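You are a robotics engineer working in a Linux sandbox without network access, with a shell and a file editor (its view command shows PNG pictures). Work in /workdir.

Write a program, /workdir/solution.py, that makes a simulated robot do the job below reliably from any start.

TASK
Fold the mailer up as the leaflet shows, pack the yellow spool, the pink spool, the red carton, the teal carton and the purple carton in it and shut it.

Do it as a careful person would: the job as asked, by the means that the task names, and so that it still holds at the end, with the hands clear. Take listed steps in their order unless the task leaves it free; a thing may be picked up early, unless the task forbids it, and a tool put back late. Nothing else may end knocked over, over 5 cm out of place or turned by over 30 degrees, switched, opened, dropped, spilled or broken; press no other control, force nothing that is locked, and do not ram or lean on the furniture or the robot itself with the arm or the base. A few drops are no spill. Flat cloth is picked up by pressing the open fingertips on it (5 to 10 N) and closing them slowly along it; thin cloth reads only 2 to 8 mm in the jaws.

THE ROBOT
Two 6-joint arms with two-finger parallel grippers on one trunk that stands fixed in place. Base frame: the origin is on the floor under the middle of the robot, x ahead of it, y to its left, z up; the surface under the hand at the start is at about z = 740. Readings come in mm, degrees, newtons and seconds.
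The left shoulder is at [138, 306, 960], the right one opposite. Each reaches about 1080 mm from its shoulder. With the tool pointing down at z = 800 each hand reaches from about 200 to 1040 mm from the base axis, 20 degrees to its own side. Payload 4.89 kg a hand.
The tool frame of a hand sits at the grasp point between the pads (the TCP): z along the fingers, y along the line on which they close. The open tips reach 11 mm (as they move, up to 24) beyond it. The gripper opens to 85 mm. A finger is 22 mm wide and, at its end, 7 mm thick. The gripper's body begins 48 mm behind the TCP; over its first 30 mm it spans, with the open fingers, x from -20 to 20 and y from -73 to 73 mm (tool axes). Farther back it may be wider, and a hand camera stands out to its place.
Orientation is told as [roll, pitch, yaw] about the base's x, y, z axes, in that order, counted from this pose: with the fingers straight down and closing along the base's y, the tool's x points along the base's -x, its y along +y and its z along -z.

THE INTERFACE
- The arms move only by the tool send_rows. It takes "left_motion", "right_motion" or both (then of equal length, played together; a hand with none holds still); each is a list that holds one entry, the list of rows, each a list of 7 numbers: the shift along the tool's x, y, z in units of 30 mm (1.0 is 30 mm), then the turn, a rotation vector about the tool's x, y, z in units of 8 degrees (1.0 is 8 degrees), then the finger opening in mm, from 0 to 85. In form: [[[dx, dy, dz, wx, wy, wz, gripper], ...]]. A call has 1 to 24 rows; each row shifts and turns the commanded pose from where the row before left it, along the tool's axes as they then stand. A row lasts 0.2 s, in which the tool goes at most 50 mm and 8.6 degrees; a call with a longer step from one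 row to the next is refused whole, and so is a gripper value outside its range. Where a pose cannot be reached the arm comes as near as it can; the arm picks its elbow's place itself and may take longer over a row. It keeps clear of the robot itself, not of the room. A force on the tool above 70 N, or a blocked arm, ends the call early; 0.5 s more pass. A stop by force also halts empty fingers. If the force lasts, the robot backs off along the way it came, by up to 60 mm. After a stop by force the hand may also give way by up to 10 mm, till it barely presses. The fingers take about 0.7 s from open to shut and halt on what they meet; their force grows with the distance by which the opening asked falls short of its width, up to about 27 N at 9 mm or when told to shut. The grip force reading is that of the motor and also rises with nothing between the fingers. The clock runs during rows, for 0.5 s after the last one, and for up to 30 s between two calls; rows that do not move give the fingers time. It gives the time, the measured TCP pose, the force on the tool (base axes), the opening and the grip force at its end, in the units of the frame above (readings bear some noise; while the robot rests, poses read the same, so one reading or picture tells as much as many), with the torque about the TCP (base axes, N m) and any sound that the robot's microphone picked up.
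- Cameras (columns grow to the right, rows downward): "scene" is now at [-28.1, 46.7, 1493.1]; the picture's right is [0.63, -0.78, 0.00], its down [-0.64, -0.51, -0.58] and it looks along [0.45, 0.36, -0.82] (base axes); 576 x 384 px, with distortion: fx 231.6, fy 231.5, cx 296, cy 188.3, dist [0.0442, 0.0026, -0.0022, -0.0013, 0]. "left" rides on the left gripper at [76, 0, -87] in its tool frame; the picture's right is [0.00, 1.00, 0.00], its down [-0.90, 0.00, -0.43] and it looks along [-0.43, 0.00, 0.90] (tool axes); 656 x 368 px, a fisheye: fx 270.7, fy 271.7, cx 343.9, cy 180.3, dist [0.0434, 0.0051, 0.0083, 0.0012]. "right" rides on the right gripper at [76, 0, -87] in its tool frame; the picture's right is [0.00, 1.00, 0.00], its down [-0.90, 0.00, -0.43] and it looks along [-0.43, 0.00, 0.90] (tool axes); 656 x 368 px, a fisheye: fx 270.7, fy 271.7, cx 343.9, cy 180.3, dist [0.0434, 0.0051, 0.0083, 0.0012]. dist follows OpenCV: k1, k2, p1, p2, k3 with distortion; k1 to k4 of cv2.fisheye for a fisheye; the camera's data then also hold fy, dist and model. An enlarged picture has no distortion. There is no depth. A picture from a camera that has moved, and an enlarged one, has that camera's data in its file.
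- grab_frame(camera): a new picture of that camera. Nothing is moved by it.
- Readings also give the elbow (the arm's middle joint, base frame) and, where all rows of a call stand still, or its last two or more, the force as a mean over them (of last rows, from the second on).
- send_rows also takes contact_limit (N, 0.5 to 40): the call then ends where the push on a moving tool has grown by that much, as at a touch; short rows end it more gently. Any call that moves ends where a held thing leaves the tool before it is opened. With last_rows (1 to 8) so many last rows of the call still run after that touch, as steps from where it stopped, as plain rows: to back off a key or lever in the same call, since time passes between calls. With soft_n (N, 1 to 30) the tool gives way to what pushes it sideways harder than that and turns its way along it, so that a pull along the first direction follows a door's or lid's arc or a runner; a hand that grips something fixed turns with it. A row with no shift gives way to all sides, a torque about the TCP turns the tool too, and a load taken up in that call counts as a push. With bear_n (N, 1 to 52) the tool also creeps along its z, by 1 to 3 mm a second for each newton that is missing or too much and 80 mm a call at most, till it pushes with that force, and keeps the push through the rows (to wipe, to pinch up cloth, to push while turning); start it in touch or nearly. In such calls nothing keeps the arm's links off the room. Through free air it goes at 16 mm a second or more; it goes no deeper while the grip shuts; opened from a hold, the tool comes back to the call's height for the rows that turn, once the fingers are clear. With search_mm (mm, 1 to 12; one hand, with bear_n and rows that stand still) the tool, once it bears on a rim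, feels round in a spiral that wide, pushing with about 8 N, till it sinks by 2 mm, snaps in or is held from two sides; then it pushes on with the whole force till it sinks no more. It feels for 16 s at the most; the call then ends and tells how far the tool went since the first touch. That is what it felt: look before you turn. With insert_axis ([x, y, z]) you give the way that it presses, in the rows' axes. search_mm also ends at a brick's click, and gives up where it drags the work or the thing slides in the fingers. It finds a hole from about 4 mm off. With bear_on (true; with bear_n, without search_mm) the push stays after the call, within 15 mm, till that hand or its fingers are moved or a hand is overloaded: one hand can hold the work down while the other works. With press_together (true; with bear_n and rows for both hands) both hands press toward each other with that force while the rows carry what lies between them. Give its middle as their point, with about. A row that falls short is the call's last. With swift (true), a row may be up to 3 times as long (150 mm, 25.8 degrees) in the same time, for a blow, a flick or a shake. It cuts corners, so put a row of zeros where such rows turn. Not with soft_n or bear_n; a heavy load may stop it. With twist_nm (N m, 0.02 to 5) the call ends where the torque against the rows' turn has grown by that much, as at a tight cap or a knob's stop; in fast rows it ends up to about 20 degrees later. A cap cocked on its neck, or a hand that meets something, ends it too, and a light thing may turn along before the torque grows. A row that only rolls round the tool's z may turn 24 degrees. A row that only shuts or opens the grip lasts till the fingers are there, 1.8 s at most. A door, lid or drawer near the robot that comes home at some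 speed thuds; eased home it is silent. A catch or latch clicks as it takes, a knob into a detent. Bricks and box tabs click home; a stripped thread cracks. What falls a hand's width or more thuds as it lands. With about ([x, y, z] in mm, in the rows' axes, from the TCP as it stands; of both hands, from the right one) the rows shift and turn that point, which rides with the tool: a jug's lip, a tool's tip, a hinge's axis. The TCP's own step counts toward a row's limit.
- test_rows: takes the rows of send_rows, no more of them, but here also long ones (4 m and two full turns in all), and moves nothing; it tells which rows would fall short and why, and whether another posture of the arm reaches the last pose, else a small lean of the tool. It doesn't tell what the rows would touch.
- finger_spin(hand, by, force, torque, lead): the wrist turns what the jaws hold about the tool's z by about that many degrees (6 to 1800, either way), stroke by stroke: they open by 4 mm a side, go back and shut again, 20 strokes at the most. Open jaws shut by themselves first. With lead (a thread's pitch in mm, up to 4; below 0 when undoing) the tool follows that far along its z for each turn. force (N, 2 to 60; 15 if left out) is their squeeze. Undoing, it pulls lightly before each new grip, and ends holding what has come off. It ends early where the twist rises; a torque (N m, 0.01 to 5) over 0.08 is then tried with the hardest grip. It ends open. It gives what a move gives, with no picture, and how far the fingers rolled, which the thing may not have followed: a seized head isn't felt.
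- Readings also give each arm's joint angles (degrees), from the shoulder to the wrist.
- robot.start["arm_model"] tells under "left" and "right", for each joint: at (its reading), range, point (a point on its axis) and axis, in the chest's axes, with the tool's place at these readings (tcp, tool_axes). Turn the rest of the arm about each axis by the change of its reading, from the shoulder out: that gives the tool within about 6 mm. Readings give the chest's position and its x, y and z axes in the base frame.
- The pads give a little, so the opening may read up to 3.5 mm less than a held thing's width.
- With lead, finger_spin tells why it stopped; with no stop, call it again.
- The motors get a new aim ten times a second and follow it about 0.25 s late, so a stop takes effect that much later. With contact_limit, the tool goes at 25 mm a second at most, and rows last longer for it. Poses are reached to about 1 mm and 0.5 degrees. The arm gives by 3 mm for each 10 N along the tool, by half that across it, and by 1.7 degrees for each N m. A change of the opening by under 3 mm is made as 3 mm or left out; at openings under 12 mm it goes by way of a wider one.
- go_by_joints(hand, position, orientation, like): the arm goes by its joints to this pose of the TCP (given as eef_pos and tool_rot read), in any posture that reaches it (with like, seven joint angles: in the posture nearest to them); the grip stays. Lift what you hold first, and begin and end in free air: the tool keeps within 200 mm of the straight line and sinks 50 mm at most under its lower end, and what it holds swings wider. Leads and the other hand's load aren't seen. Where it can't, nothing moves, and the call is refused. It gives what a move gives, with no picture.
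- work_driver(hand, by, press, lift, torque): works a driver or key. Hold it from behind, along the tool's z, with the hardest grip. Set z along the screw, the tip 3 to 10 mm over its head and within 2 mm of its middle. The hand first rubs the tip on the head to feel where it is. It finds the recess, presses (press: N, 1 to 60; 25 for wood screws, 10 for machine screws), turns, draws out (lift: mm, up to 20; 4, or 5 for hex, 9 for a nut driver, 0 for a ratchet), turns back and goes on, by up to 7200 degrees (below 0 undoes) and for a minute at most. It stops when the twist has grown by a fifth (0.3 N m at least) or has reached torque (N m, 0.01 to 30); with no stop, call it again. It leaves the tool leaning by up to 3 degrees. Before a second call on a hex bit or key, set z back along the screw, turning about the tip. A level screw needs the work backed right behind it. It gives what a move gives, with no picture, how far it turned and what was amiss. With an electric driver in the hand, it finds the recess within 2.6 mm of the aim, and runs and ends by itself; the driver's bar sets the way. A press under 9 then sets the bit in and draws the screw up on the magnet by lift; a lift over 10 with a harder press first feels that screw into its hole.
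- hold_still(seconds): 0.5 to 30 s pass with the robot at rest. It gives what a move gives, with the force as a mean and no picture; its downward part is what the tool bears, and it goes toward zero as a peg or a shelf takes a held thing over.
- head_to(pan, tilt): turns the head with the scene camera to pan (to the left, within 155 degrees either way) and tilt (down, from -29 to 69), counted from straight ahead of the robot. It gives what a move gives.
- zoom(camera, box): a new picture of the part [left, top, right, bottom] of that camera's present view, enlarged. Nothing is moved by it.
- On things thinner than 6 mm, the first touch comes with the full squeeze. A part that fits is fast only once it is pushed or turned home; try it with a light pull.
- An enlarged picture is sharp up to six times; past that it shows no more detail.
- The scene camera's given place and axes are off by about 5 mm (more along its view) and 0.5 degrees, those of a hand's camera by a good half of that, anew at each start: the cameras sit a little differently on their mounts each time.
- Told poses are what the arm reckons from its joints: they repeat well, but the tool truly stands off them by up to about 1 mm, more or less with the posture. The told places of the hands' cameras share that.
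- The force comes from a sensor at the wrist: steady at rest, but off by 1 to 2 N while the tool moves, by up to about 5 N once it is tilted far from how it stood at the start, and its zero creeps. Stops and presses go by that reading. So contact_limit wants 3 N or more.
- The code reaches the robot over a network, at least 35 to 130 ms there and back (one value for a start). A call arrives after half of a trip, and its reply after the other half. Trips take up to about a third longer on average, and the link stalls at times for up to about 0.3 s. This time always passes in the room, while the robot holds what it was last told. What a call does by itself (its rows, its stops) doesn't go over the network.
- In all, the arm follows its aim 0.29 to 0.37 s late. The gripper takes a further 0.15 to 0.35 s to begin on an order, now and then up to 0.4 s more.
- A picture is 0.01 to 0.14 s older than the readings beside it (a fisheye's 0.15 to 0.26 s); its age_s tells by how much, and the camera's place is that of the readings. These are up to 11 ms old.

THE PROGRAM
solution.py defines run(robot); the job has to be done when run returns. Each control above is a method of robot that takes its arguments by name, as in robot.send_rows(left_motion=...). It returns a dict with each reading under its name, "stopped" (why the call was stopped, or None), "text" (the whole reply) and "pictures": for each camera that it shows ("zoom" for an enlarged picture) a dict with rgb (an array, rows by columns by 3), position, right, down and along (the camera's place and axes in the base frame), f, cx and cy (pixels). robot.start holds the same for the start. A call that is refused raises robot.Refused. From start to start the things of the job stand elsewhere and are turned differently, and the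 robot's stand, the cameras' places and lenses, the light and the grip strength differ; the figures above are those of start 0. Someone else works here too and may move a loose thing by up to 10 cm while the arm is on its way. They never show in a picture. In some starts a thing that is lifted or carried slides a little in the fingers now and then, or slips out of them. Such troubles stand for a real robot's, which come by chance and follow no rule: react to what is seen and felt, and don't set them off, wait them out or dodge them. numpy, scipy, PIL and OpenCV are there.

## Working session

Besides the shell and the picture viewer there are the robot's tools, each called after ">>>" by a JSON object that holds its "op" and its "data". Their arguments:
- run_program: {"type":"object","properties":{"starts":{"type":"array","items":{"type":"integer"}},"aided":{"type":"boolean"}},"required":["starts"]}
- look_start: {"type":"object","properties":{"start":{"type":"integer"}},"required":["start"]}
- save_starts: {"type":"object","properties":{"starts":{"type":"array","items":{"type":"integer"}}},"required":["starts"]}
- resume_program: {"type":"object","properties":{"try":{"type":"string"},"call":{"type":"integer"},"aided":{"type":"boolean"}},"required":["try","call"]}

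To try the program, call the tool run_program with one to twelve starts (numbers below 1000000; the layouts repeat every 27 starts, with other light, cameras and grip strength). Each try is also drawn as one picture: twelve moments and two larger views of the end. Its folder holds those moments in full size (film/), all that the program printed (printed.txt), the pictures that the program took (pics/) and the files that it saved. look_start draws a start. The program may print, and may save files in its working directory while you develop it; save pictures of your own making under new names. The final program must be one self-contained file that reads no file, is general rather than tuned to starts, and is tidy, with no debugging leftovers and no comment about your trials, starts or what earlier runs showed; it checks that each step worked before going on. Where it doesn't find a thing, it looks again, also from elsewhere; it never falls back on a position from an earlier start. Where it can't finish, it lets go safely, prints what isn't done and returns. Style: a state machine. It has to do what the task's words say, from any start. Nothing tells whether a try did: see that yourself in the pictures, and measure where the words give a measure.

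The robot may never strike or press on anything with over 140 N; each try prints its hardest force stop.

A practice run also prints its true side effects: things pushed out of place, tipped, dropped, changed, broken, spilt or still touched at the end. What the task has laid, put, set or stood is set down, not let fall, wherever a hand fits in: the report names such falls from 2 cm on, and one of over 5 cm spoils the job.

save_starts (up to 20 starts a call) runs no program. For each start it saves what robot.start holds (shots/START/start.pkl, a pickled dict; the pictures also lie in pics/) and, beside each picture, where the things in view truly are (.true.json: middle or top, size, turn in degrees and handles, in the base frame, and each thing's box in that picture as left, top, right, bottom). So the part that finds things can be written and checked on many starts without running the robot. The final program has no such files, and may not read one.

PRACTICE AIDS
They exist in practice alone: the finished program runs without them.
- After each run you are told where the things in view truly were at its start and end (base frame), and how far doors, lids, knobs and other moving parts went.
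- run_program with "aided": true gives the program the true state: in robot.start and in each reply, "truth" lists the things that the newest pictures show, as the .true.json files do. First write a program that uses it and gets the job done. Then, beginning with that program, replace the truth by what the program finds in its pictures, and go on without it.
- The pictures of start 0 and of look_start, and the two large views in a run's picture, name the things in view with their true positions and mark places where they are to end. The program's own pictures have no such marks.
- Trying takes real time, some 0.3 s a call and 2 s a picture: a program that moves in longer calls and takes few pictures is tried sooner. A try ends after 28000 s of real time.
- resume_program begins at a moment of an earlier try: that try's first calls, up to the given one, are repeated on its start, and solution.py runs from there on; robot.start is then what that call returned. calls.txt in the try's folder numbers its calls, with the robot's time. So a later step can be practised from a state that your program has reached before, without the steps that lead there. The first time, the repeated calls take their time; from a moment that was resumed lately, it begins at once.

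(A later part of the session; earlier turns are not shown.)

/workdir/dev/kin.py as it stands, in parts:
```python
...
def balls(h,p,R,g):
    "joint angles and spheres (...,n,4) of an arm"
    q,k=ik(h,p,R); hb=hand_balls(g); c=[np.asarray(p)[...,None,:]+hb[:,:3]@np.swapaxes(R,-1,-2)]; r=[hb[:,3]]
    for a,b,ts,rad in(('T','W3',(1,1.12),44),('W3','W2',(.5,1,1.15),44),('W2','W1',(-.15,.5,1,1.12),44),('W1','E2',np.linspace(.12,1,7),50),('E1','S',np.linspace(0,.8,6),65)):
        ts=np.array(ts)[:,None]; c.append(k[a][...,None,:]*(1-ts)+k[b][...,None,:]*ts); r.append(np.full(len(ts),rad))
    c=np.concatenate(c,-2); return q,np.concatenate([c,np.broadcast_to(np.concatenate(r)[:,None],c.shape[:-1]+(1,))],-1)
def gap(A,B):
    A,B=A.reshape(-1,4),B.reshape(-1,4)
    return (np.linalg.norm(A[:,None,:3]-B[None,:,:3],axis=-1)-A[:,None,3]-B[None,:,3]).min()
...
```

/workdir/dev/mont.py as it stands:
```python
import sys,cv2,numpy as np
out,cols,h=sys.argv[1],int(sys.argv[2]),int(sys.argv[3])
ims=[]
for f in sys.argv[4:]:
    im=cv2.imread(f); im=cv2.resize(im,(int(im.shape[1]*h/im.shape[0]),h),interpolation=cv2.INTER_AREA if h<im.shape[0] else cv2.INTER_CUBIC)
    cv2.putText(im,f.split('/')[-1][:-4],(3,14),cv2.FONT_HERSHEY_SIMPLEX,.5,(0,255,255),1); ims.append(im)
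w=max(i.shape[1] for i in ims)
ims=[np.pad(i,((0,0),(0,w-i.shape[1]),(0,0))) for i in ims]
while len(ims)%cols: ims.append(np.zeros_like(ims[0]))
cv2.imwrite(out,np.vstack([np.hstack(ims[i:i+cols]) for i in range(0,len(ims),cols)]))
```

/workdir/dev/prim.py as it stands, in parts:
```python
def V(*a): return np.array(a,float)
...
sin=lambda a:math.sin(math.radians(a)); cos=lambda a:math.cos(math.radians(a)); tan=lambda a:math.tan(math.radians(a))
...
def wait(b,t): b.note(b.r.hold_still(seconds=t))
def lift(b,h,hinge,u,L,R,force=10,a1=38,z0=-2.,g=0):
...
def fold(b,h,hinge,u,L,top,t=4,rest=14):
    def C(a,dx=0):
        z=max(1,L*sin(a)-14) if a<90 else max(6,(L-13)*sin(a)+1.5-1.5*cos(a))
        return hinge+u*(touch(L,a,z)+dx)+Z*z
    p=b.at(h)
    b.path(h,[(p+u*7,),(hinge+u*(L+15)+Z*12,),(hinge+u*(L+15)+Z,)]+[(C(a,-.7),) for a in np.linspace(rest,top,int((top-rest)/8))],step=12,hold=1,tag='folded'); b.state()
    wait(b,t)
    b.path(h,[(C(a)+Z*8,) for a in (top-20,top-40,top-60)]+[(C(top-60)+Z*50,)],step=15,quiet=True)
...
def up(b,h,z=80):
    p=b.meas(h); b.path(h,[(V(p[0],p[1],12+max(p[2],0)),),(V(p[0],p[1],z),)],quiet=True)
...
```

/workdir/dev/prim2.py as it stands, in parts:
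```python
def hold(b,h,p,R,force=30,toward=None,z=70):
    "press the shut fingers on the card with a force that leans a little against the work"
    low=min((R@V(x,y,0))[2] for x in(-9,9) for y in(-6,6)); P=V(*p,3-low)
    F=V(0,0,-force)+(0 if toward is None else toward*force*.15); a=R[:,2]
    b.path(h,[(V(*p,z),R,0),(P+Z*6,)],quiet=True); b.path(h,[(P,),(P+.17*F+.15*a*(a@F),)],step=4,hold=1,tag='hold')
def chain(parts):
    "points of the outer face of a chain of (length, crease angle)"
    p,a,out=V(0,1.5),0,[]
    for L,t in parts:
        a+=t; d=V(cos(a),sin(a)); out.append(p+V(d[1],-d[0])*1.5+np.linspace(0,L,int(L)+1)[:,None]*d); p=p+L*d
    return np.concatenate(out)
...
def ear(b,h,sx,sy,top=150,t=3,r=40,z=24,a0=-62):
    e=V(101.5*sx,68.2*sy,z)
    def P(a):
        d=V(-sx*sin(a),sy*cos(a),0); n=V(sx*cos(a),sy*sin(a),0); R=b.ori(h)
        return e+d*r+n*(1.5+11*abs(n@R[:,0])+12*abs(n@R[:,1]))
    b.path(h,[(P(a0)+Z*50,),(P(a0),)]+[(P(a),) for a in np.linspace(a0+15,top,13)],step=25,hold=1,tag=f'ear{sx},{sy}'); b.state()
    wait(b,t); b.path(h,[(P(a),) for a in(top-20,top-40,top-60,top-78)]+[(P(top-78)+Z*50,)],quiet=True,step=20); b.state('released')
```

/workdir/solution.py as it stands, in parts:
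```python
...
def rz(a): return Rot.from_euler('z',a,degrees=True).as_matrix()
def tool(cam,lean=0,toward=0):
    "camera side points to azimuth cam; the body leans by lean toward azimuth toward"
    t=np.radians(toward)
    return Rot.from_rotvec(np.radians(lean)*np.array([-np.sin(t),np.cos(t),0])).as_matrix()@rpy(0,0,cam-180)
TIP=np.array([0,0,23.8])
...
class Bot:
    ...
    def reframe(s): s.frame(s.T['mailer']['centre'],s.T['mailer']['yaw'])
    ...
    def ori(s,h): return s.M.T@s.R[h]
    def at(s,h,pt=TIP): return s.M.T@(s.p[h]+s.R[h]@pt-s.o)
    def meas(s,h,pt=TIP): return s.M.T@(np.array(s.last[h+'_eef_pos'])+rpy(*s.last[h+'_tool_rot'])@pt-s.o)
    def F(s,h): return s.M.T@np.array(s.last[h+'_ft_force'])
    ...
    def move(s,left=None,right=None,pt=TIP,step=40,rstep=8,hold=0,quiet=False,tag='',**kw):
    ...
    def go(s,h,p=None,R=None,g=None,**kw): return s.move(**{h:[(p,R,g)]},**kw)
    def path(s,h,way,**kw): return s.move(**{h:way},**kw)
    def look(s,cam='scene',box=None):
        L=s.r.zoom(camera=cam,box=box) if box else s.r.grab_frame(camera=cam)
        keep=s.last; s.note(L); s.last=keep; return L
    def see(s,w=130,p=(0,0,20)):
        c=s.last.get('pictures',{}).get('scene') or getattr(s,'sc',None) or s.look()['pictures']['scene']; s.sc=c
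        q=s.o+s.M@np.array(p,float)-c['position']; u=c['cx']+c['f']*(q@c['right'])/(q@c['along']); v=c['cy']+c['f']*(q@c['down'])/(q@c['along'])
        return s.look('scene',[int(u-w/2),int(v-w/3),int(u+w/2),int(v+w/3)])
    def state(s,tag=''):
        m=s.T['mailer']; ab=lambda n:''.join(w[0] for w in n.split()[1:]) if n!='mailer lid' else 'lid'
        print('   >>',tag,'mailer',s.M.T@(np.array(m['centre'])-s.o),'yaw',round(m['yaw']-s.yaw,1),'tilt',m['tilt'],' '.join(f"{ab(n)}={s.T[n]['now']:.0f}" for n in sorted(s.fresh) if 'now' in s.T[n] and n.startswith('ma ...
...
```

>>> {"op": "resume_program", "data": {"try": "039_start14", "call": 229, "aided": true}}

```text
start 14: the program ran to its end; ended at 443 s after 15 calls; force stops 0; side effects: order box lid is still touched; picture: runs/040_start14/film.png
truly, at the start (base frame, mm): mailer middle [426.0, 31.0, 741.0], turned -87.0 degrees; yellow spool middle [546.0, 274.0, 748.0], turned 2.0 degrees; mailer inside top [428.0, 31.0, 743.0], turned -87.0 degrees; pink spool middle [309.0, 229.0, 748.0], turned -6.0 degrees; red carton middle [454.0, -235.0, 748.0], turned -16.0 degrees; teal carton middle [366.0, -307.0, 748.0], turned 8.0 degrees; purple carton middle [548.0, -317.0, 748.0], turned 27.0 degrees; leaflet middle [776.0, 353.0, 873.0], turned -92.0 degrees; mailer left lid wing middle [609.0, 155.0, 741.0], turned to 0.0 degrees (shut 90.0, open 0.0); mailer left back ear middle [515.0, 161.0, 741.0], turned to 0.0 degrees (shut 90.0, open 0.0); mailer left side middle [420.0, 156.0, 741.0], turned to 0.0 degrees (shut 90.0, open 0.0); mailer lid middle [612.0, 40.0, 741.0], turned to -0.0 degrees (shut 90.0, open 0.0); mailer back wall middle [522.0, 35.0, 741.0], turned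 to -0.0 degrees (shut 90.0, open 0.0); mailer lid flap middle [698.0, 44.0, 741.0], turned to 0.0 degrees (shut 90.0, open 0.0); red bead pot middle [515.0, 510.0, 753.0], turned -90.0 degrees; mailer left front ear middle [322.0, 151.0, 741.0], turned to -0.0 degrees (shut 90.0, open 0.0)
truly, at the end (base frame, mm): mailer middle [407.0, 36.0, 741.0], turned -91.0 degrees; yellow spool middle [546.0, 274.0, 748.0], turned 2.0 degrees; mailer inside top [409.0, 36.0, 743.0], turned -91.0 degrees; pink spool middle [309.0, 229.0, 748.0], turned -6.0 degrees; red carton middle [454.0, -235.0, 748.0], turned -16.0 degrees; teal carton middle [366.0, -307.0, 748.0], turned 8.0 degrees; purple carton middle [548.0, -317.0, 748.0], turned 27.0 degrees; mailer lid flap middle [377.0, 36.0, 865.0], turned to 87.0 degrees (shut 90.0, open 0.0); mailer lid middle [440.0, 35.0, 834.0], turned to 59.3 degrees (shut 90.0, open 0.0); mailer right lid wing middle [424.0, -61.0, 822.0], turned to 91.6 degrees (shut 90.0, open 0.0); mailer wall top middle [339.0, 37.0, 789.0], turned to 93.8 degrees (shut 90.0, open 0.0); mailer front wall middle [336.0, 37.0, 766.0], turned to 89.4 degrees (shut 90.0, open 0.0); mailer right side middle [406.0, -66.0, 766.0], turned to 89.8 degrees (shut 90.0, open 0.0); mailer inner wall middle [343.0, 37.0, 765.0], turned to 85.3 degrees (shut 90.0, open 0.0); mailer right back ear middle [475.0, -40.0, 766.0], turned to 89.2 degrees (shut 90.0, open 0.0); mailer back wall middle [484.0, 35.0, 765.0], turned to 77.9 degrees (shut 90.0, open 0.0)
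truly, parts that move: mailer left lid wing turns from 90 (shut) to 0 (open) degrees: 0 at the start, 0 to 93.1 on the way, 93 at the end; mailer left back ear turns from 90 (shut) to 0 (open) degrees: 0 at the start, 0 to 0 on the way, 0 at the end; mailer left side turns from 90 (shut) to 0 (open) degrees: 0 at the start, 0 to 89.9 on the way, 89.9 at the end; mailer lid turns from 90 (shut) to 0 (open) degrees: -0 at the start, -0 to 92.1 on the way, 59.3 at the end; mailer back wall turns from 90 (shut) to 0 (open) degrees: -0 at the start, -0 to 90.7 on the way, 77.9 at the end; mailer lid flap turns from 90 (shut) to 0 (open) degrees: 0 at the start, 0 to 118.2 on the way, 87 at the end; mailer left front ear turns from 90 (shut) to 0 (open) degrees: -0 at the start, -0 to -0 on the way, -0 at the end; mailer wall top turns from 90 (shut) to 0 (open) degrees: 93.9 at the start, 93.8 to 94.4 on the way, 93.8 at the end
   >>  mailer [0. 0. 1.] yaw 0.0 tilt 0 bw=91 fw=89 iw=85 lid=92 lf=88 rbe=97 rlw=92 rs=90 wt=94
 422.6s l cmd[-35. -54.  58.] got[-35.  -54.5  58.8] F[-0.4  0.7  0.1] w0.0 
 423.9s l cmd[-35. -54.  53.] got[-35.  -54.8  53.2] F[-0.7  0.6  0.9] w0.0 
   >>  mailer [0. 0. 1.] yaw 0.0 tilt 0 bw=91 fw=89 iw=85 lid=92 lf=88 rbe=97 rlw=92 rs=90 wt=94
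 425.0s l cmd[-35. -54.  50.] got[-35.1 -54.8  50.5] F[-0.6  0.8  0.9] w0.0 
   >>  mailer [0. 0. 1.] yaw 0.0 tilt 0 bw=91 fw=89 iw=85 lid=92 lf=88 rbe=97 rlw=92 rs=90 wt=94
 426.1s l cmd[-35. -54.  47.] got[-35.1 -54.8  50.4] F[-1.   0.2  8.9] w0.0 
   >>  mailer [0. 0. 1.] yaw 0.0 tilt 0 bw=91 fw=89 iw=85 lid=92 lf=88 rbe=97 rlw=92 rs=90 wt=94
 427.3s l cmd[-35. -54.  44.] got[-35.1 -54.5  50.4] F[-1.9  0.1 16.9] w0.0 
   >>  mailer [0. 0. 1.] yaw 0.0 tilt 0 bw=91 fw=90 iw=85 lid=92 lf=88 rbe=97 rlw=92 rs=90 wt=94
 428.4s l cmd[-35. -54.  41.] got[-35.1 -54.4  50.4] F[-2.1 -0.8 24.6] w0.0 
   >>  mailer [0. 0. 1.] yaw 0.0 tilt 0 bw=91 fw=90 iw=85 lid=92 lf=88 rbe=97 rlw=92 rs=90 wt=94
   >>  mailer [0. 0. 1.] yaw 0.0 tilt 0 bw=91 fw=90 iw=85 lid=92 lf=88 rbe=97 rlw=92 rs=90 wt=94
 433.3s r cmd[ 35.3   4.4 128. ] got[ 34.9   3.6 126.3] F[ 0.3  0.3 -0.8] w0.0 
   >>  mailer [0. 0. 1.] yaw 0.0 tilt 0 fw=90 iw=85 llw=93 ls=90 lid=92 lf=88 rfe=90 rlw=92 wt=94
 435.6s l cmd[-35. -54.  58.] got[-35.1 -54.5  58.8] F[-0.1  1.   0.3] w0.0 
   >>  mailer [0. 0. 2.] yaw 0.0 tilt 0 fw=89 iw=85 llw=93 ls=90 lid=90 lf=89 rfe=90 rlw=92 wt=94
 437.6s l cmd[-35. -54.  70.] got[-34.2 -54.8  70.5] F[-0.8  0.2  0.6] w0.0 
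   >>  mailer [1. 2. 1.] yaw -1.0 tilt 0 fw=89 iw=85 llw=93 ls=90 lid=86 lf=92 rfe=90 rlw=92 wt=94
 439.3s l cmd[ -35. -110.  130.] got[ -34.8 -111.   130.7] F[-0.6  0.4 -0.6] w0.0 
   >>  mailer [0. 0. 1.] yaw -1.0 tilt 0 bw=78 fw=89 iw=85 lid=59 lf=87 rbe=89 rlw=92 rs=90 wt=94
```

```bash
cd /workdir; dev/pr; python dev/mont.py dev/m.png 2 600 runs/003_start14/pics/006_zoom.png runs/003_start14/pics/008_zoom.png
```

```text
09:47:42
```

View /workdir/dev/m.png

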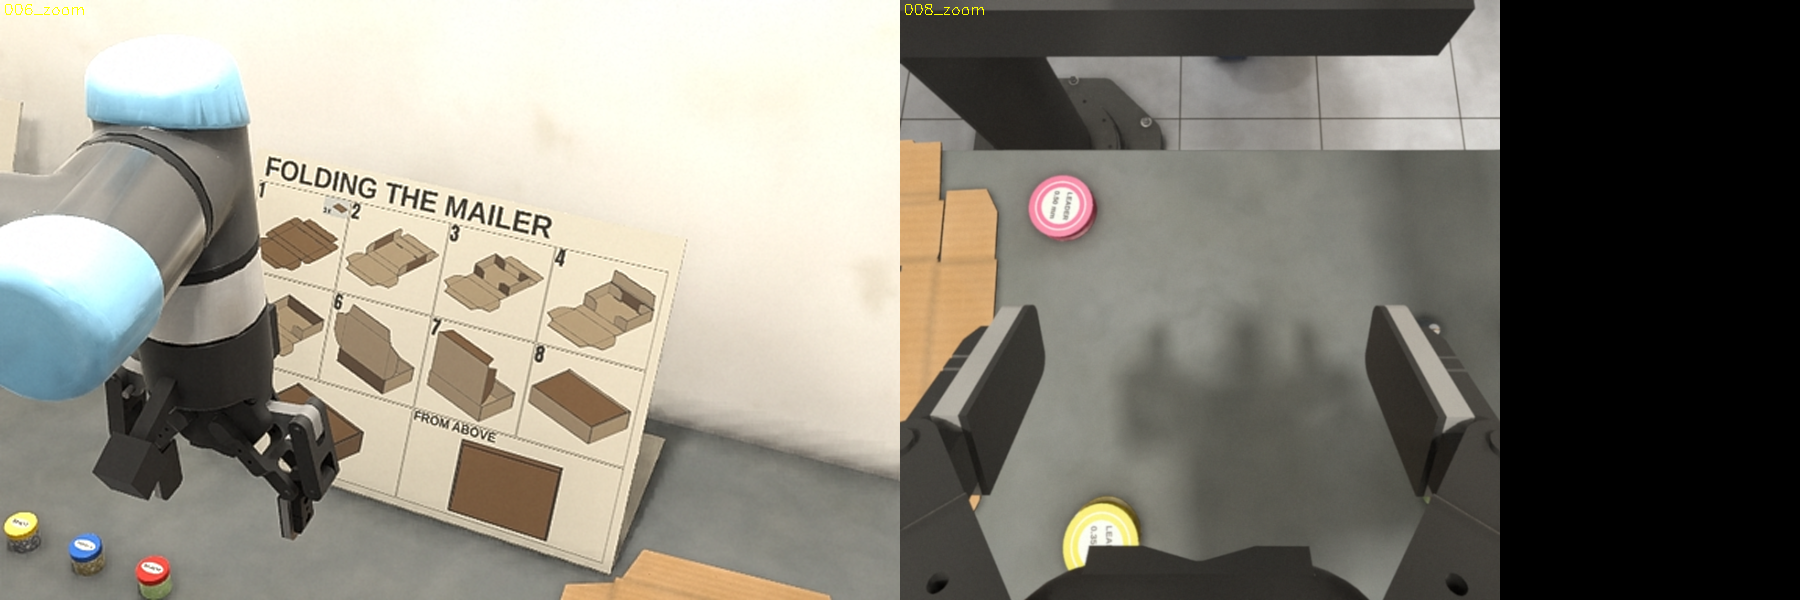

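```bash
cd /workdir
cat > dev/lid.py <<'E'
XH,XO=[0,38,42,62,66,104,108],[11,11,13,13,20,20,54]
def lidtip(bw,l,lean,s):
    "tip (y,z) of shut fingers leaning back that touch the lid's outer face with their narrow side"
    c=chain([(48,bw),(134,l)])[49:]; n,t=V(cos(lean),-sin(lean)),V(sin(lean),cos(lean))
    th=bw+l
    t0=c[int(s)]@t if th>90-lean else c[-1]@t-(134-s)
    c=c[int(s):] if th>90-lean else c[c@t>=t0]
    q=n*(c@n+np.interp(c@t-t0,XH,XO)).max()+t*t0
    return V(0,71.5+q[0],q[1])
E
cat > dev/e21.py <<'E'
def run(robot):
    b=Bot(robot,(432,31),-87); b.look(); b.reframe(); b.g['left']=b.g['right']=0; b.state()
    b.move(left=[((-40,200,80),tool(-90,15,180))],right=[((160,200,80),tool(-90))],quiet=True)
    hg,u=V(96.8,200,0),V(1,0,0); L=41.2
    hold(b,'left',(-40,200),tool(-90,15,180),35,u)
    P=lambda r,a:hg+u*(6.5+r*cos(a))+Z*(r*sin(a)-5)
    b.path('right',[(P(L+8,10)+Z*30,),(P(L+6,10),),(P(L-4,10),)]+[(P(L-4,a),) for a in(15,20,25,30,35,40,45)],hold=1,step=10,quiet=True)
    fold(b,'right',hg,u,L,165); up(b,'left'); b.look(); b.reframe()
    Rh=tool(-110,25,-110)
    b.move(left=[((-40,160,110),),((0,160,90),Rh,0)],right=[((120,260,110),),((0,310,90),tool(0),0)],quiet=True)
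    hg,u=V(0,252.6,0),V(0,1,0)
    hold(b,'left',(0,160),Rh,35,u)
    lift(b,'right',hg,u,40.4,tool(0),force=12,a1=42); fold(b,'right',hg,u,40.4,88,1); up(b,'left'); b.look(); b.state(); b.reframe()
    b.move(left=[((-40,100,120),),((-55,0,100),tool(-90,15,180),0)],right=[((60,200,120),),((90,90,100),tool(-90))],quiet=True)
    hold(b,'left',(-50,0),tool(-90,15,180),15); ear(b,'right',1,1,163,a0=55); up(b,'left')
    b.move(left=[((-90,90,100),tool(-90),0)],right=[((55,0,100),tool(-90,15,0))],quiet=True)
    hold(b,'right',(50,0),tool(-90,15,0),15); ear(b,'left',-1,1,163,a0=55); up(b,'right'); b.look(); b.state(); b.reframe()
    Rh=tool(-90,25,180)
    b.move(left=[((-60,0,120),),((-93,-71,90),Rh,0)],right=[((60,220,120),),((40,252,100),tool(0),72)],quiet=True)
    b.go('left',(-93,-71,60),quiet=True); b.go('left',(-91.5,-71,46.5),step=5,hold=1,tag='hold')
    b.go('right',(40,252.5,10),hold=1,quiet=True); b.go('right',None,None,0,hold=4,tag='grip'); b.state()
    def A(a):
        r=a*.45; return (V(40,71.5,1.5)+V(0,cos(a),sin(a))*182+V(0,-sin(r),cos(r))*8.5,tool(0,r,-90))
    for aa in((5,10,15,20,30,40),(50,60,70,80,88,94)):
        b.path('right',[A(a) for a in aa],hold=1,tag='lid',step=25); b.state()
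    wait(b,3)
    b.path('right',[A(a) for a in(80,70,60,50,45)],step=25,quiet=True); b.go('right',None,None,50,hold=2,quiet=True); b.state()
    b.path('right',[(b.at('right')-b.ori('right')[:,2]*45,),((35,200,215),tool(0),0),((35,255,200),tool(90))],hold=1); b.see(200,(0,120,50)); b.state()
E
cat > dev/e22.py <<'E'
def close(b):
    X=V(35,0,0); A=lambda bw,l,s,k=0:(X+lidtip(bw,l,0,s)+Z*11*abs(tan(180-bw-l))*0,tool(90,k,0))
    b.path('right',[((35,260,55),)],hold=1,quiet=True)
    for seg in([(28,0,98),(35,0,99),(45,0,100),(55,0,101),(65,3,102),(75,6,102),(83,8,102),(90,8,102)],[(90,18,100),(90,28,100,5),(90,40,100,10),(90,50,100,15)],[(90,60,100,15),(90,70,100,15)]):
        b.path('right',[A(*x) for x in seg],step=15,hold=1,tag=str(seg[-1])); b.state()
    b.see(150,(0,0,50)); b.state()
    p=b.meas('left'); b.path('left',[(p+V(0,0,6),),(p+V(-5,-45,8),),((-45,-110,62),tool(-90,15,180))],hold=1); b.state(); b.look('left')
    for y,z in((-99,62),(-90,57),(-80,55.5),(-70.5,55.5)): b.go('left',(-45,y,z),step=6,hold=1); b.state(); print(b.F('right'))
    for l,y in((74.5,-70.5),(78,-78),(82,-90)):
        b.move(left=[((-45,y,55.5),)],right=[A(90,l,100,15)],step=6,hold=1); b.state()
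        if b.F('right')[2]>18: return
    b.go('left',(-65,-120,80),quiet=True)
    for l in(87,91,93):
        b.path('right',[A(90,l,100,15)],step=6,hold=1); b.state()
        if b.F('right')[2]>15: break
    p=b.at('right'); b.go('right',p+Z*15,step=5,hold=2); b.state(); b.go('right',p+V(100,0,150),hold=2); b.see(150,(0,0,50)); b.state(); wait(b,20); b.see(150,(0,0,50)); b.state(); b.look('left')
E
cat dev/e22.py dev/e21.py > /tmp/e.py; echo "    close(b)" >> /tmp/e.py; dev/mk dev/prim.py dev/prim2.py dev/lid.py /tmp/e.py
cat > /tmp/t.py <<'E'
exec(open('/workdir/solution.py').read()); exec(open('/workdir/dev/kin.py').read())
o=V(433,38,740); M=rz(-87)
def B(h,p,R,g=0):
    R=M@R; return balls(h,o+M@V(*p)-R@TIP,R,g)
for pb,Rb in(((-93,-71,52),tool(-90,25,180)),((-45,-70,55),tool(-90,15,180))):
  qb,sb=B('left',pb,Rb); print(qb)
  for bw,l,s,k in[(28,0,98,0),(90,8,102,0),(90,70,100,15),(90,90,100,15)]:
    p=V(35,0,0)+lidtip(bw,l,0,s); q,sa=B('right',p,tool(90,k,0)); print(bw,l,p,q,gap(sa,sb).round())
  q,sa=B('right',V(40,60,190),tool(0,42,-90),0); print(q,gap(sa,sb))
E
python /tmp/t.py; sed -n 112,121p runs/030_start14/calls.txt
```

```text
09:51:15
[  8.8   7.6 148.3 161.4  65.6  13. ]
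28 0 [ 35.  243.9  49.6] [  25.    46.2   74.3  120.5   90.  -158. ] 234.0
90 8 [ 35.   69.8 150.7] [  31.3   22.4   97.6  120.1   90.  -151.7] 139.0
90 70 [ 35.  -11.   85.1] [  28.7   18.2  120.2  145.1   76.5 -153.5] 88.0
90 90 [ 35.  -17.5  51. ] [  29.    21.9  122.3  151.    76.6 -153.2] 81.0
[ 42.   17.4 121.5 173.9 114.9 -59. ] 119.81145896129033
[ 23.   10.9 138.4 156.1  76.6  26.8]
28 0 [ 35.  243.9  49.6] [  25.    46.2   74.3  120.5   90.  -158. ] 184.0
90 8 [ 35.   69.8 150.7] [  31.3   22.4   97.6  120.1   90.  -151.7] 89.0
90 70 [ 35.  -11.   85.1] [  28.7   18.2  120.2  145.1   76.5 -153.5] 40.0
90 90 [ 35.  -17.5  51. ] [  29.    21.9  122.3  151.    76.6 -153.2] 29.0
[ 42.   17.4 121.5 173.9 114.9 -59. ] 44.1675455971576
112 214.3 s send_rows
113 216.9 s send_rows
114 222.2 s send_rows
115 227.0 s hold_still
116 229.1 s send_rows
117 230.4 s send_rows
118 230.7 s zoom
119 234.4 s send_rows
120 235.7 s send_rows
121 237.7 s send_rows
```

>>> {"op": "resume_program", "data": {"try": "030_start14", "call": 118, "aided": true}}

```text
start 14: the program ran to its end; ended at 393 s after 74 calls; force stops 0; side effects: none; picture: runs/041_start14/film.png
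truly, at the start (base frame, mm): mailer middle [426.0, 31.0, 741.0], turned -87.0 degrees; yellow spool middle [546.0, 274.0, 748.0], turned 2.0 degrees; mailer inside top [428.0, 31.0, 743.0], turned -87.0 degrees; pink spool middle [309.0, 229.0, 748.0], turned -6.0 degrees; red carton middle [454.0, -235.0, 748.0], turned -16.0 degrees; teal carton middle [366.0, -307.0, 748.0], turned 8.0 degrees; purple carton middle [548.0, -317.0, 748.0], turned 27.0 degrees; leaflet middle [776.0, 353.0, 873.0], turned -92.0 degrees; mailer left lid wing middle [609.0, 155.0, 741.0], turned to 0.0 degrees (shut 90.0, open 0.0); mailer left back ear middle [515.0, 161.0, 741.0], turned to 0.0 degrees (shut 90.0, open 0.0); mailer left side middle [420.0, 156.0, 741.0], turned to 0.0 degrees (shut 90.0, open 0.0); mailer lid middle [612.0, 40.0, 741.0], turned to -0.0 degrees (shut 90.0, open 0.0); mailer back wall middle [522.0, 35.0, 741.0], turned to -0.0 degrees (shut 90.0, open 0.0); mailer lid flap middle [698.0, 44.0, 741.0], turned to 0.0 degrees (shut 90.0, open 0.0); red bead pot middle [515.0, 510.0, 753.0], turned -90.0 degrees; mailer left front ear middle [322.0, 151.0, 741.0], turned to -0.0 degrees (shut 90.0, open 0.0)
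truly, at the end (base frame, mm): mailer middle [447.0, 9.0, 741.0], turned -110.0 degrees; yellow spool middle [546.0, 274.0, 748.0], turned 2.0 degrees; mailer inside top [448.0, 8.0, 743.0], turned -110.0 degrees; pink spool middle [309.0, 229.0, 748.0], turned -6.0 degrees; red carton middle [454.0, -235.0, 748.0], turned -16.0 degrees; teal carton middle [366.0, -307.0, 748.0], turned 8.0 degrees; purple carton middle [548.0, -317.0, 748.0], turned 27.0 degrees; mailer wall top middle [383.0, 33.0, 789.0], turned to 93.8 degrees (shut 90.0, open 0.0); mailer front wall middle [380.0, 34.0, 766.0], turned to 89.4 degrees (shut 90.0, open 0.0); mailer inner wall middle [386.0, 31.0, 765.0], turned to 85.3 degrees (shut 90.0, open 0.0); mailer right lid wing middle [481.0, -106.0, 843.0], turned to 92.5 degrees (shut 90.0, open 0.0); mailer lid flap middle [518.0, -18.0, 929.0], turned to -6.4 degrees (shut 90.0, open 0.0); mailer lid middle [531.0, -22.0, 844.0], turned to 50.9 degrees (shut 90.0, open 0.0); mailer left side middle [482.0, 104.0, 766.0], turned to 91.2 degrees (shut 90.0, open 0.0); mailer right side middle [412.0, -86.0, 766.0], turned to 91.0 degrees (shut 90.0, open 0.0); mailer right back ear middle [485.0, -84.0, 765.0], turned to 89.9 degrees (shut 90.0, open 0.0)
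truly, parts that move: mailer left lid wing turns from 90 (shut) to 0 (open) degrees: 0 at the start, 0 to 159.9 on the way, 94.9 at the end; mailer left back ear turns from 90 (shut) to 0 (open) degrees: 0 at the start, -68.7 to 162.7 on the way, 94.7 at the end; mailer left side turns from 90 (shut) to 0 (open) degrees: 0 at the start, 0 to 157.8 on the way, 91.2 at the end; mailer lid turns from 90 (shut) to 0 (open) degrees: -0 at the start, -0 to 89.3 on the way, 50.9 at the end; mailer back wall turns from 90 (shut) to 0 (open) degrees: -0 at the start, -0 to 90.5 on the way, 90.4 at the end; mailer lid flap turns from 90 (shut) to 0 (open) degrees: 0 at the start, -47.9 to 90.3 on the way, -6.4 at the end; mailer left front ear turns from 90 (shut) to 0 (open) degrees: -0 at the start, -68.8 to 144.1 on the way, 89.6 at the end; mailer right side turns from 90 (shut) to 0 (open) degrees: 0 at the start, 0 to 157.7 on the way, 91 at the end
t 0 fw=89 iw=85 lfe=90 lid=70 lf=-7 rfe=90 rlw=93 rs=91 wt=94
[0.  0.  1.3]
 356.9s l cmd[-45. -90.  57.] got[-44.6 -90.1  57.6] F[-0.4 -1.4  1. ] w0.0 
   >>  mailer [8.1 1.6 1. ] yaw -13.0 tilt 0 fw=89 iw=85 lfe=90 lid=70 lf=-8 rfe=90 rlw=92 rs=91 wt=94
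[0.9 1.3 0.9]
 358.2s l cmd[-45.  -80.   55.5] got[-45.5 -80.7  55.6] F[-1.1 -1.4  1. ] w0.0 
   >>  mailer [11.4  7.4  1. ] yaw -17.0 tilt 0 fw=89 iw=85 lfe=90 lid=72 lf=-13 rfe=90 rlw=92 rs=91 wt=94
[1.  1.1 1.4]
 359.5s l cmd[-45.  -70.5  55.5] got[-44.5 -70.8  55.9] F[-1.2 -1.8  1. ] w0.0 
   >>  mailer [15.8 14.2  1. ] yaw -20.0 tilt 0 fw=89 iw=85 lfe=90 lid=74 lf=-20 rfe=90 rlw=92 rs=91 wt=94
[0.8 1.  1.3]
 360.9s l cmd[-45.  -70.5  55.5] got[-44.5 -70.9  55.6] F[-0.8 -1.5 -0.3] w0.0 
 360.9s r cmd[ 35.  -13.5  77.7] got[ 35.9 -12.1  79.7] F[0.3 1.3 2.4] w0.0 
   >>  mailer [17.8 15.1  1. ] yaw -22.0 tilt 0 fw=89 iw=85 lfe=90 lid=76 lf=-25 rfe=90 rlw=92 rs=91 wt=94
 362.2s l cmd[-45.  -78.   55.5] got[-44.9 -77.9  55.6] F[-0.5  0.   0.5] w0.0 
 362.2s r cmd[ 35.  -15.   71.8] got[ 35.7 -13.5  73. ] F[ 0.3 -0.   1.5] w0.0 
   >>  mailer [17.8 15.1  1. ] yaw -22.0 tilt 0 fw=89 iw=85 lfe=90 lid=79 lf=-7 rfe=90 rlw=92 rs=91 wt=94
 363.5s l cmd[-45.  -90.   55.5] got[-44.5 -89.6  55.9] F[0.  0.5 0.4] w0.0 
 363.5s r cmd[ 35.  -16.3  64.9] got[ 35.6 -15.4  66. ] F[-0.7  0.5  1. ] w0.0 
   >>  mailer [17.8 15.1  1. ] yaw -22.0 tilt 0 fw=89 iw=85 lfe=90 lid=82 lf=-7 rfe=90 rlw=92 rs=91 wt=94
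 366.0s r cmd[ 35.  -17.3  56.2] got[ 35.7 -16.4  57.8] F[-0.  -0.3  1.1] w0.0 
   >>  mailer [17.8 15.1  1. ] yaw -22.0 tilt 0 bw=90 fw=89 iw=85 lid=86 lf=-7 rfe=90 rlw=92 rs=91 wt=94
 367.3s r cmd[ 35.  -17.5  49.3] got[ 35.6 -16.1  52.7] F[ 0.6 -1.3  7. ] w0.0 
   >>  mailer [17.8 15.1  1. ] yaw -22.0 tilt 0 bw=90 fw=89 iw=85 lid=89 lf=-7 rfe=90 rlw=92 rs=91 wt=94
 368.4s r cmd[ 35.  -17.4  45.8] got[ 35.6 -16.   52.1] F[ 1.6 -2.  14.5] w0.0 
   >>  mailer [17.8 15.1  1. ] yaw -22.0 tilt 0 fw=90 iw=85 lid=89 lf=-13 rbe=90 rfe=90 rlw=92 rs=91 wt=94
 370.1s r cmd[ 35.  -17.4  60.8] got[ 35.8 -16.   61.6] F[ 0.4 -0.4  0.6] w0.0 
   >>  mailer [17.8 15.1  1. ] yaw -22.0 tilt 0 fw=89 iw=85 lid=85 lf=-7 rbe=90 rfe=90 rlw=92 rs=91 wt=94
 372.3s r cmd[135.  -17.4 195.8] got[135.1 -16.4 196.9] F[-0.2 -0.5 -0.2] w0.0 
   >>  mailer [20.7 11.9  1. ] yaw -23.0 tilt 0 fw=89 iw=85 lfe=90 ls=91 lid=51 lf=-6 rfe=90 rlw=92 wt=94
   >>  mailer [20.7 11.9  1. ] yaw -23.0 tilt 0 fw=89 iw=85 lfe=90 ls=91 lid=51 lf=-6 rfe=90 rlw=92 wt=94
```

```bash
cd /workdir; dev/pr | sed 's/ fw=[0-9]*//; s/ iw=[0-9]*//; s/ wt=[0-9]*//; s/ [lr]s=90//g; s/ [lr]fe=[0-9]*//g'; python dev/mont.py dev/m.png 3 280 $(ls runs/041_start14/pics/*.png | tail -6)
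```

```text
   >>  mailer [0. 0. 2.] yaw 0.0 tilt 0 bw=-0 lbe=82 llw=93 lid=0 lf=0 rbe=83 rlw=9
hold 235.4s l cmd[-37.7 200.   -6.5] got[-39.  200.7   2.9] F[-6.5 -5.5 22.7] w0.0 
folded 245.1s r cmd[ 75.7 200.   10.2] got[ 76.1 200.8  12.6] F[0.9 0.3 3.2] w0.0 
   >>  mailer [1.1 0.9 2. ] yaw 0.0 tilt 0 bw=-0 lbe=82 llw=93 lid=0 lf=0 rbe=83 rlw=159
hold 260.0s l cmd[  0.7 162.9  -3.7] got[  1.  160.9   7.1] F[-4.4 -7.6 24.1] w0.0 
load -4.2 10.6 lifted 267.3s r cmd[  0.  286.   22.2] got[  0.3 289.9  24.8] F[-1.1 11.3  2.6] w0.0 
   >>  mailer [0.1 2.  2. ] yaw 0.0 tilt 0 bw=-0 lbe=82 llw=93 lid=0 lf=39 rbe=83 rlw=93
folded 270.8s r cmd[  0.  266.8  26.4] got[  1.  268.2  27.8] F[-0.1  3.5  1.7] w0.0 
   >>  mailer [0.1 2.  2. ] yaw 0.0 tilt 0 bw=-0 lbe=82 llw=93 lid=0 lf=90 rbe=83 rlw=93
   >>  mailer [0.1 2.  2. ] yaw 0.0 tilt 0 bw=-0 lbe=82 llw=93 lid=0 lf=48 rbe=83 rlw=93
hold 283.8s l cmd[-49.4   0.   -0.1] got[-49.6  -0.1   4.4] F[-0.7 -1.7 13.1] w0.0 
ear1,1 288.1s r cmd[74.3 34.7 24. ] got[74.4 35.8 23.2] F[-0.6  0.8 -0.3] w0.0 
   >>  mailer [0. 0. 1.] yaw 0.0 tilt 0 bw=0 lbe=82 rbe=161
   >> released mailer [0. 0. 1.] yaw 0.0 tilt 0 bw=0 lbe=82 rbe=94
hold 300.4s r cmd[49.4 -0.  -0.1] got[50.2  1.1  4.2] F[-1.1 -1.3 10.4] w0.0 
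ear-1,1 304.7s l cmd[-74.3  34.7  24. ] got[-74.6  34.2  24.1] F[0.3 0.7 0.1] w0.0 
   >>  mailer [0. 0. 2.] yaw 0.0 tilt 0 lbe=163 rbe=94
   >> released mailer [ 1.  -0.1  2. ] yaw 0.0 tilt 0 bw=0 lbe=95 rbe=94
   >>  mailer [ 1.  -0.1  1. ] yaw 0.0 tilt 0 bw=0 lbe=95 rbe=94
hold 318.7s l cmd[-91.5 -71.   46.5] got[-92.  -69.9  51.3] F[-3.3 -1.3 15.2] w0.0 
grip 322.9s r cmd[ 40.  252.5  10. ] got[ 40.8 253.4  12.3] F[ 0.5 -0.4  4.9] w2.9 
   >>  mailer [0. 0. 2.] yaw 0.0 tilt 0 lbe=95 lid=0 lf=90 rlw=93
lid 325.4s r cmd[ 40.  208.3 126.6] got[ 41.  209.5 127.1] F[0.5 1.2 0.1] w2.9 
   >>  mailer [0. 0. 3.] yaw 0.0 tilt 1 lbe=95 lid=15 lf=66 rlw=93
lid 328.6s r cmd[ 40.   53.1 189.3] got[ 41.3  54.3 189.8] F[-0.2 -1.1  0.5] w2.9 
   >>  mailer [0. 0. 2.] yaw 0.0 tilt 0 llw=93 lid=10 lf=36 rlw=93
   >>  mailer [0. 0. 2.] yaw 0.0 tilt 0 lbe=95 lid=0 lf=50 rlw=93
 340.9s r cmd[ 35. 255. 200.] got[ 36.  255.8 200.7] F[ 0.2 -0.3 -0.2] w0.0 
   >>  mailer [0. 0. 2.] yaw 0.0 tilt 0 lbe=95 lf=50 rlw=93
(90, 8, 102) 347.8s r cmd[ 35.   69.8 150.7] got[ 35.8  71.5 151.5] F[ 0.5  1.1 -0.3] w0.0 
   >>  mailer [0. 0. 2.] yaw 0.0 tilt 0 llw=93 lid=6 lf=50 rlw=93
(90, 50, 100, 15) 350.4s r cmd[ 35.    6.9 114.9] got[ 36.8  11.1 119.9] F[3.2 7.5 7.5] w0.0 
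   >>  mailer [ 2.8 -3.2  1. ] yaw -2.0 tilt 0 llw=93 lid=49 lf=38 rlw=92
(90, 70, 100, 15) 352.1s r cmd[ 35.  -11.   85.1] got[35.8 -9.4 88.5] F[ 1.8 -0.2  5.5] w0.0 
   >>  mailer [ 4.7 -6.3  1. ] yaw -5.0 tilt 0 llw=95 ls=91 lid=72 lf=-48 rlw=95 rs=91
   >>  mailer [ 4.7 -6.3  1. ] yaw -5.0 tilt 0 llw=95 ls=91 lid=72 lf=-48 rlw=94 rs=91
 354.1s l 
10:00:20
```

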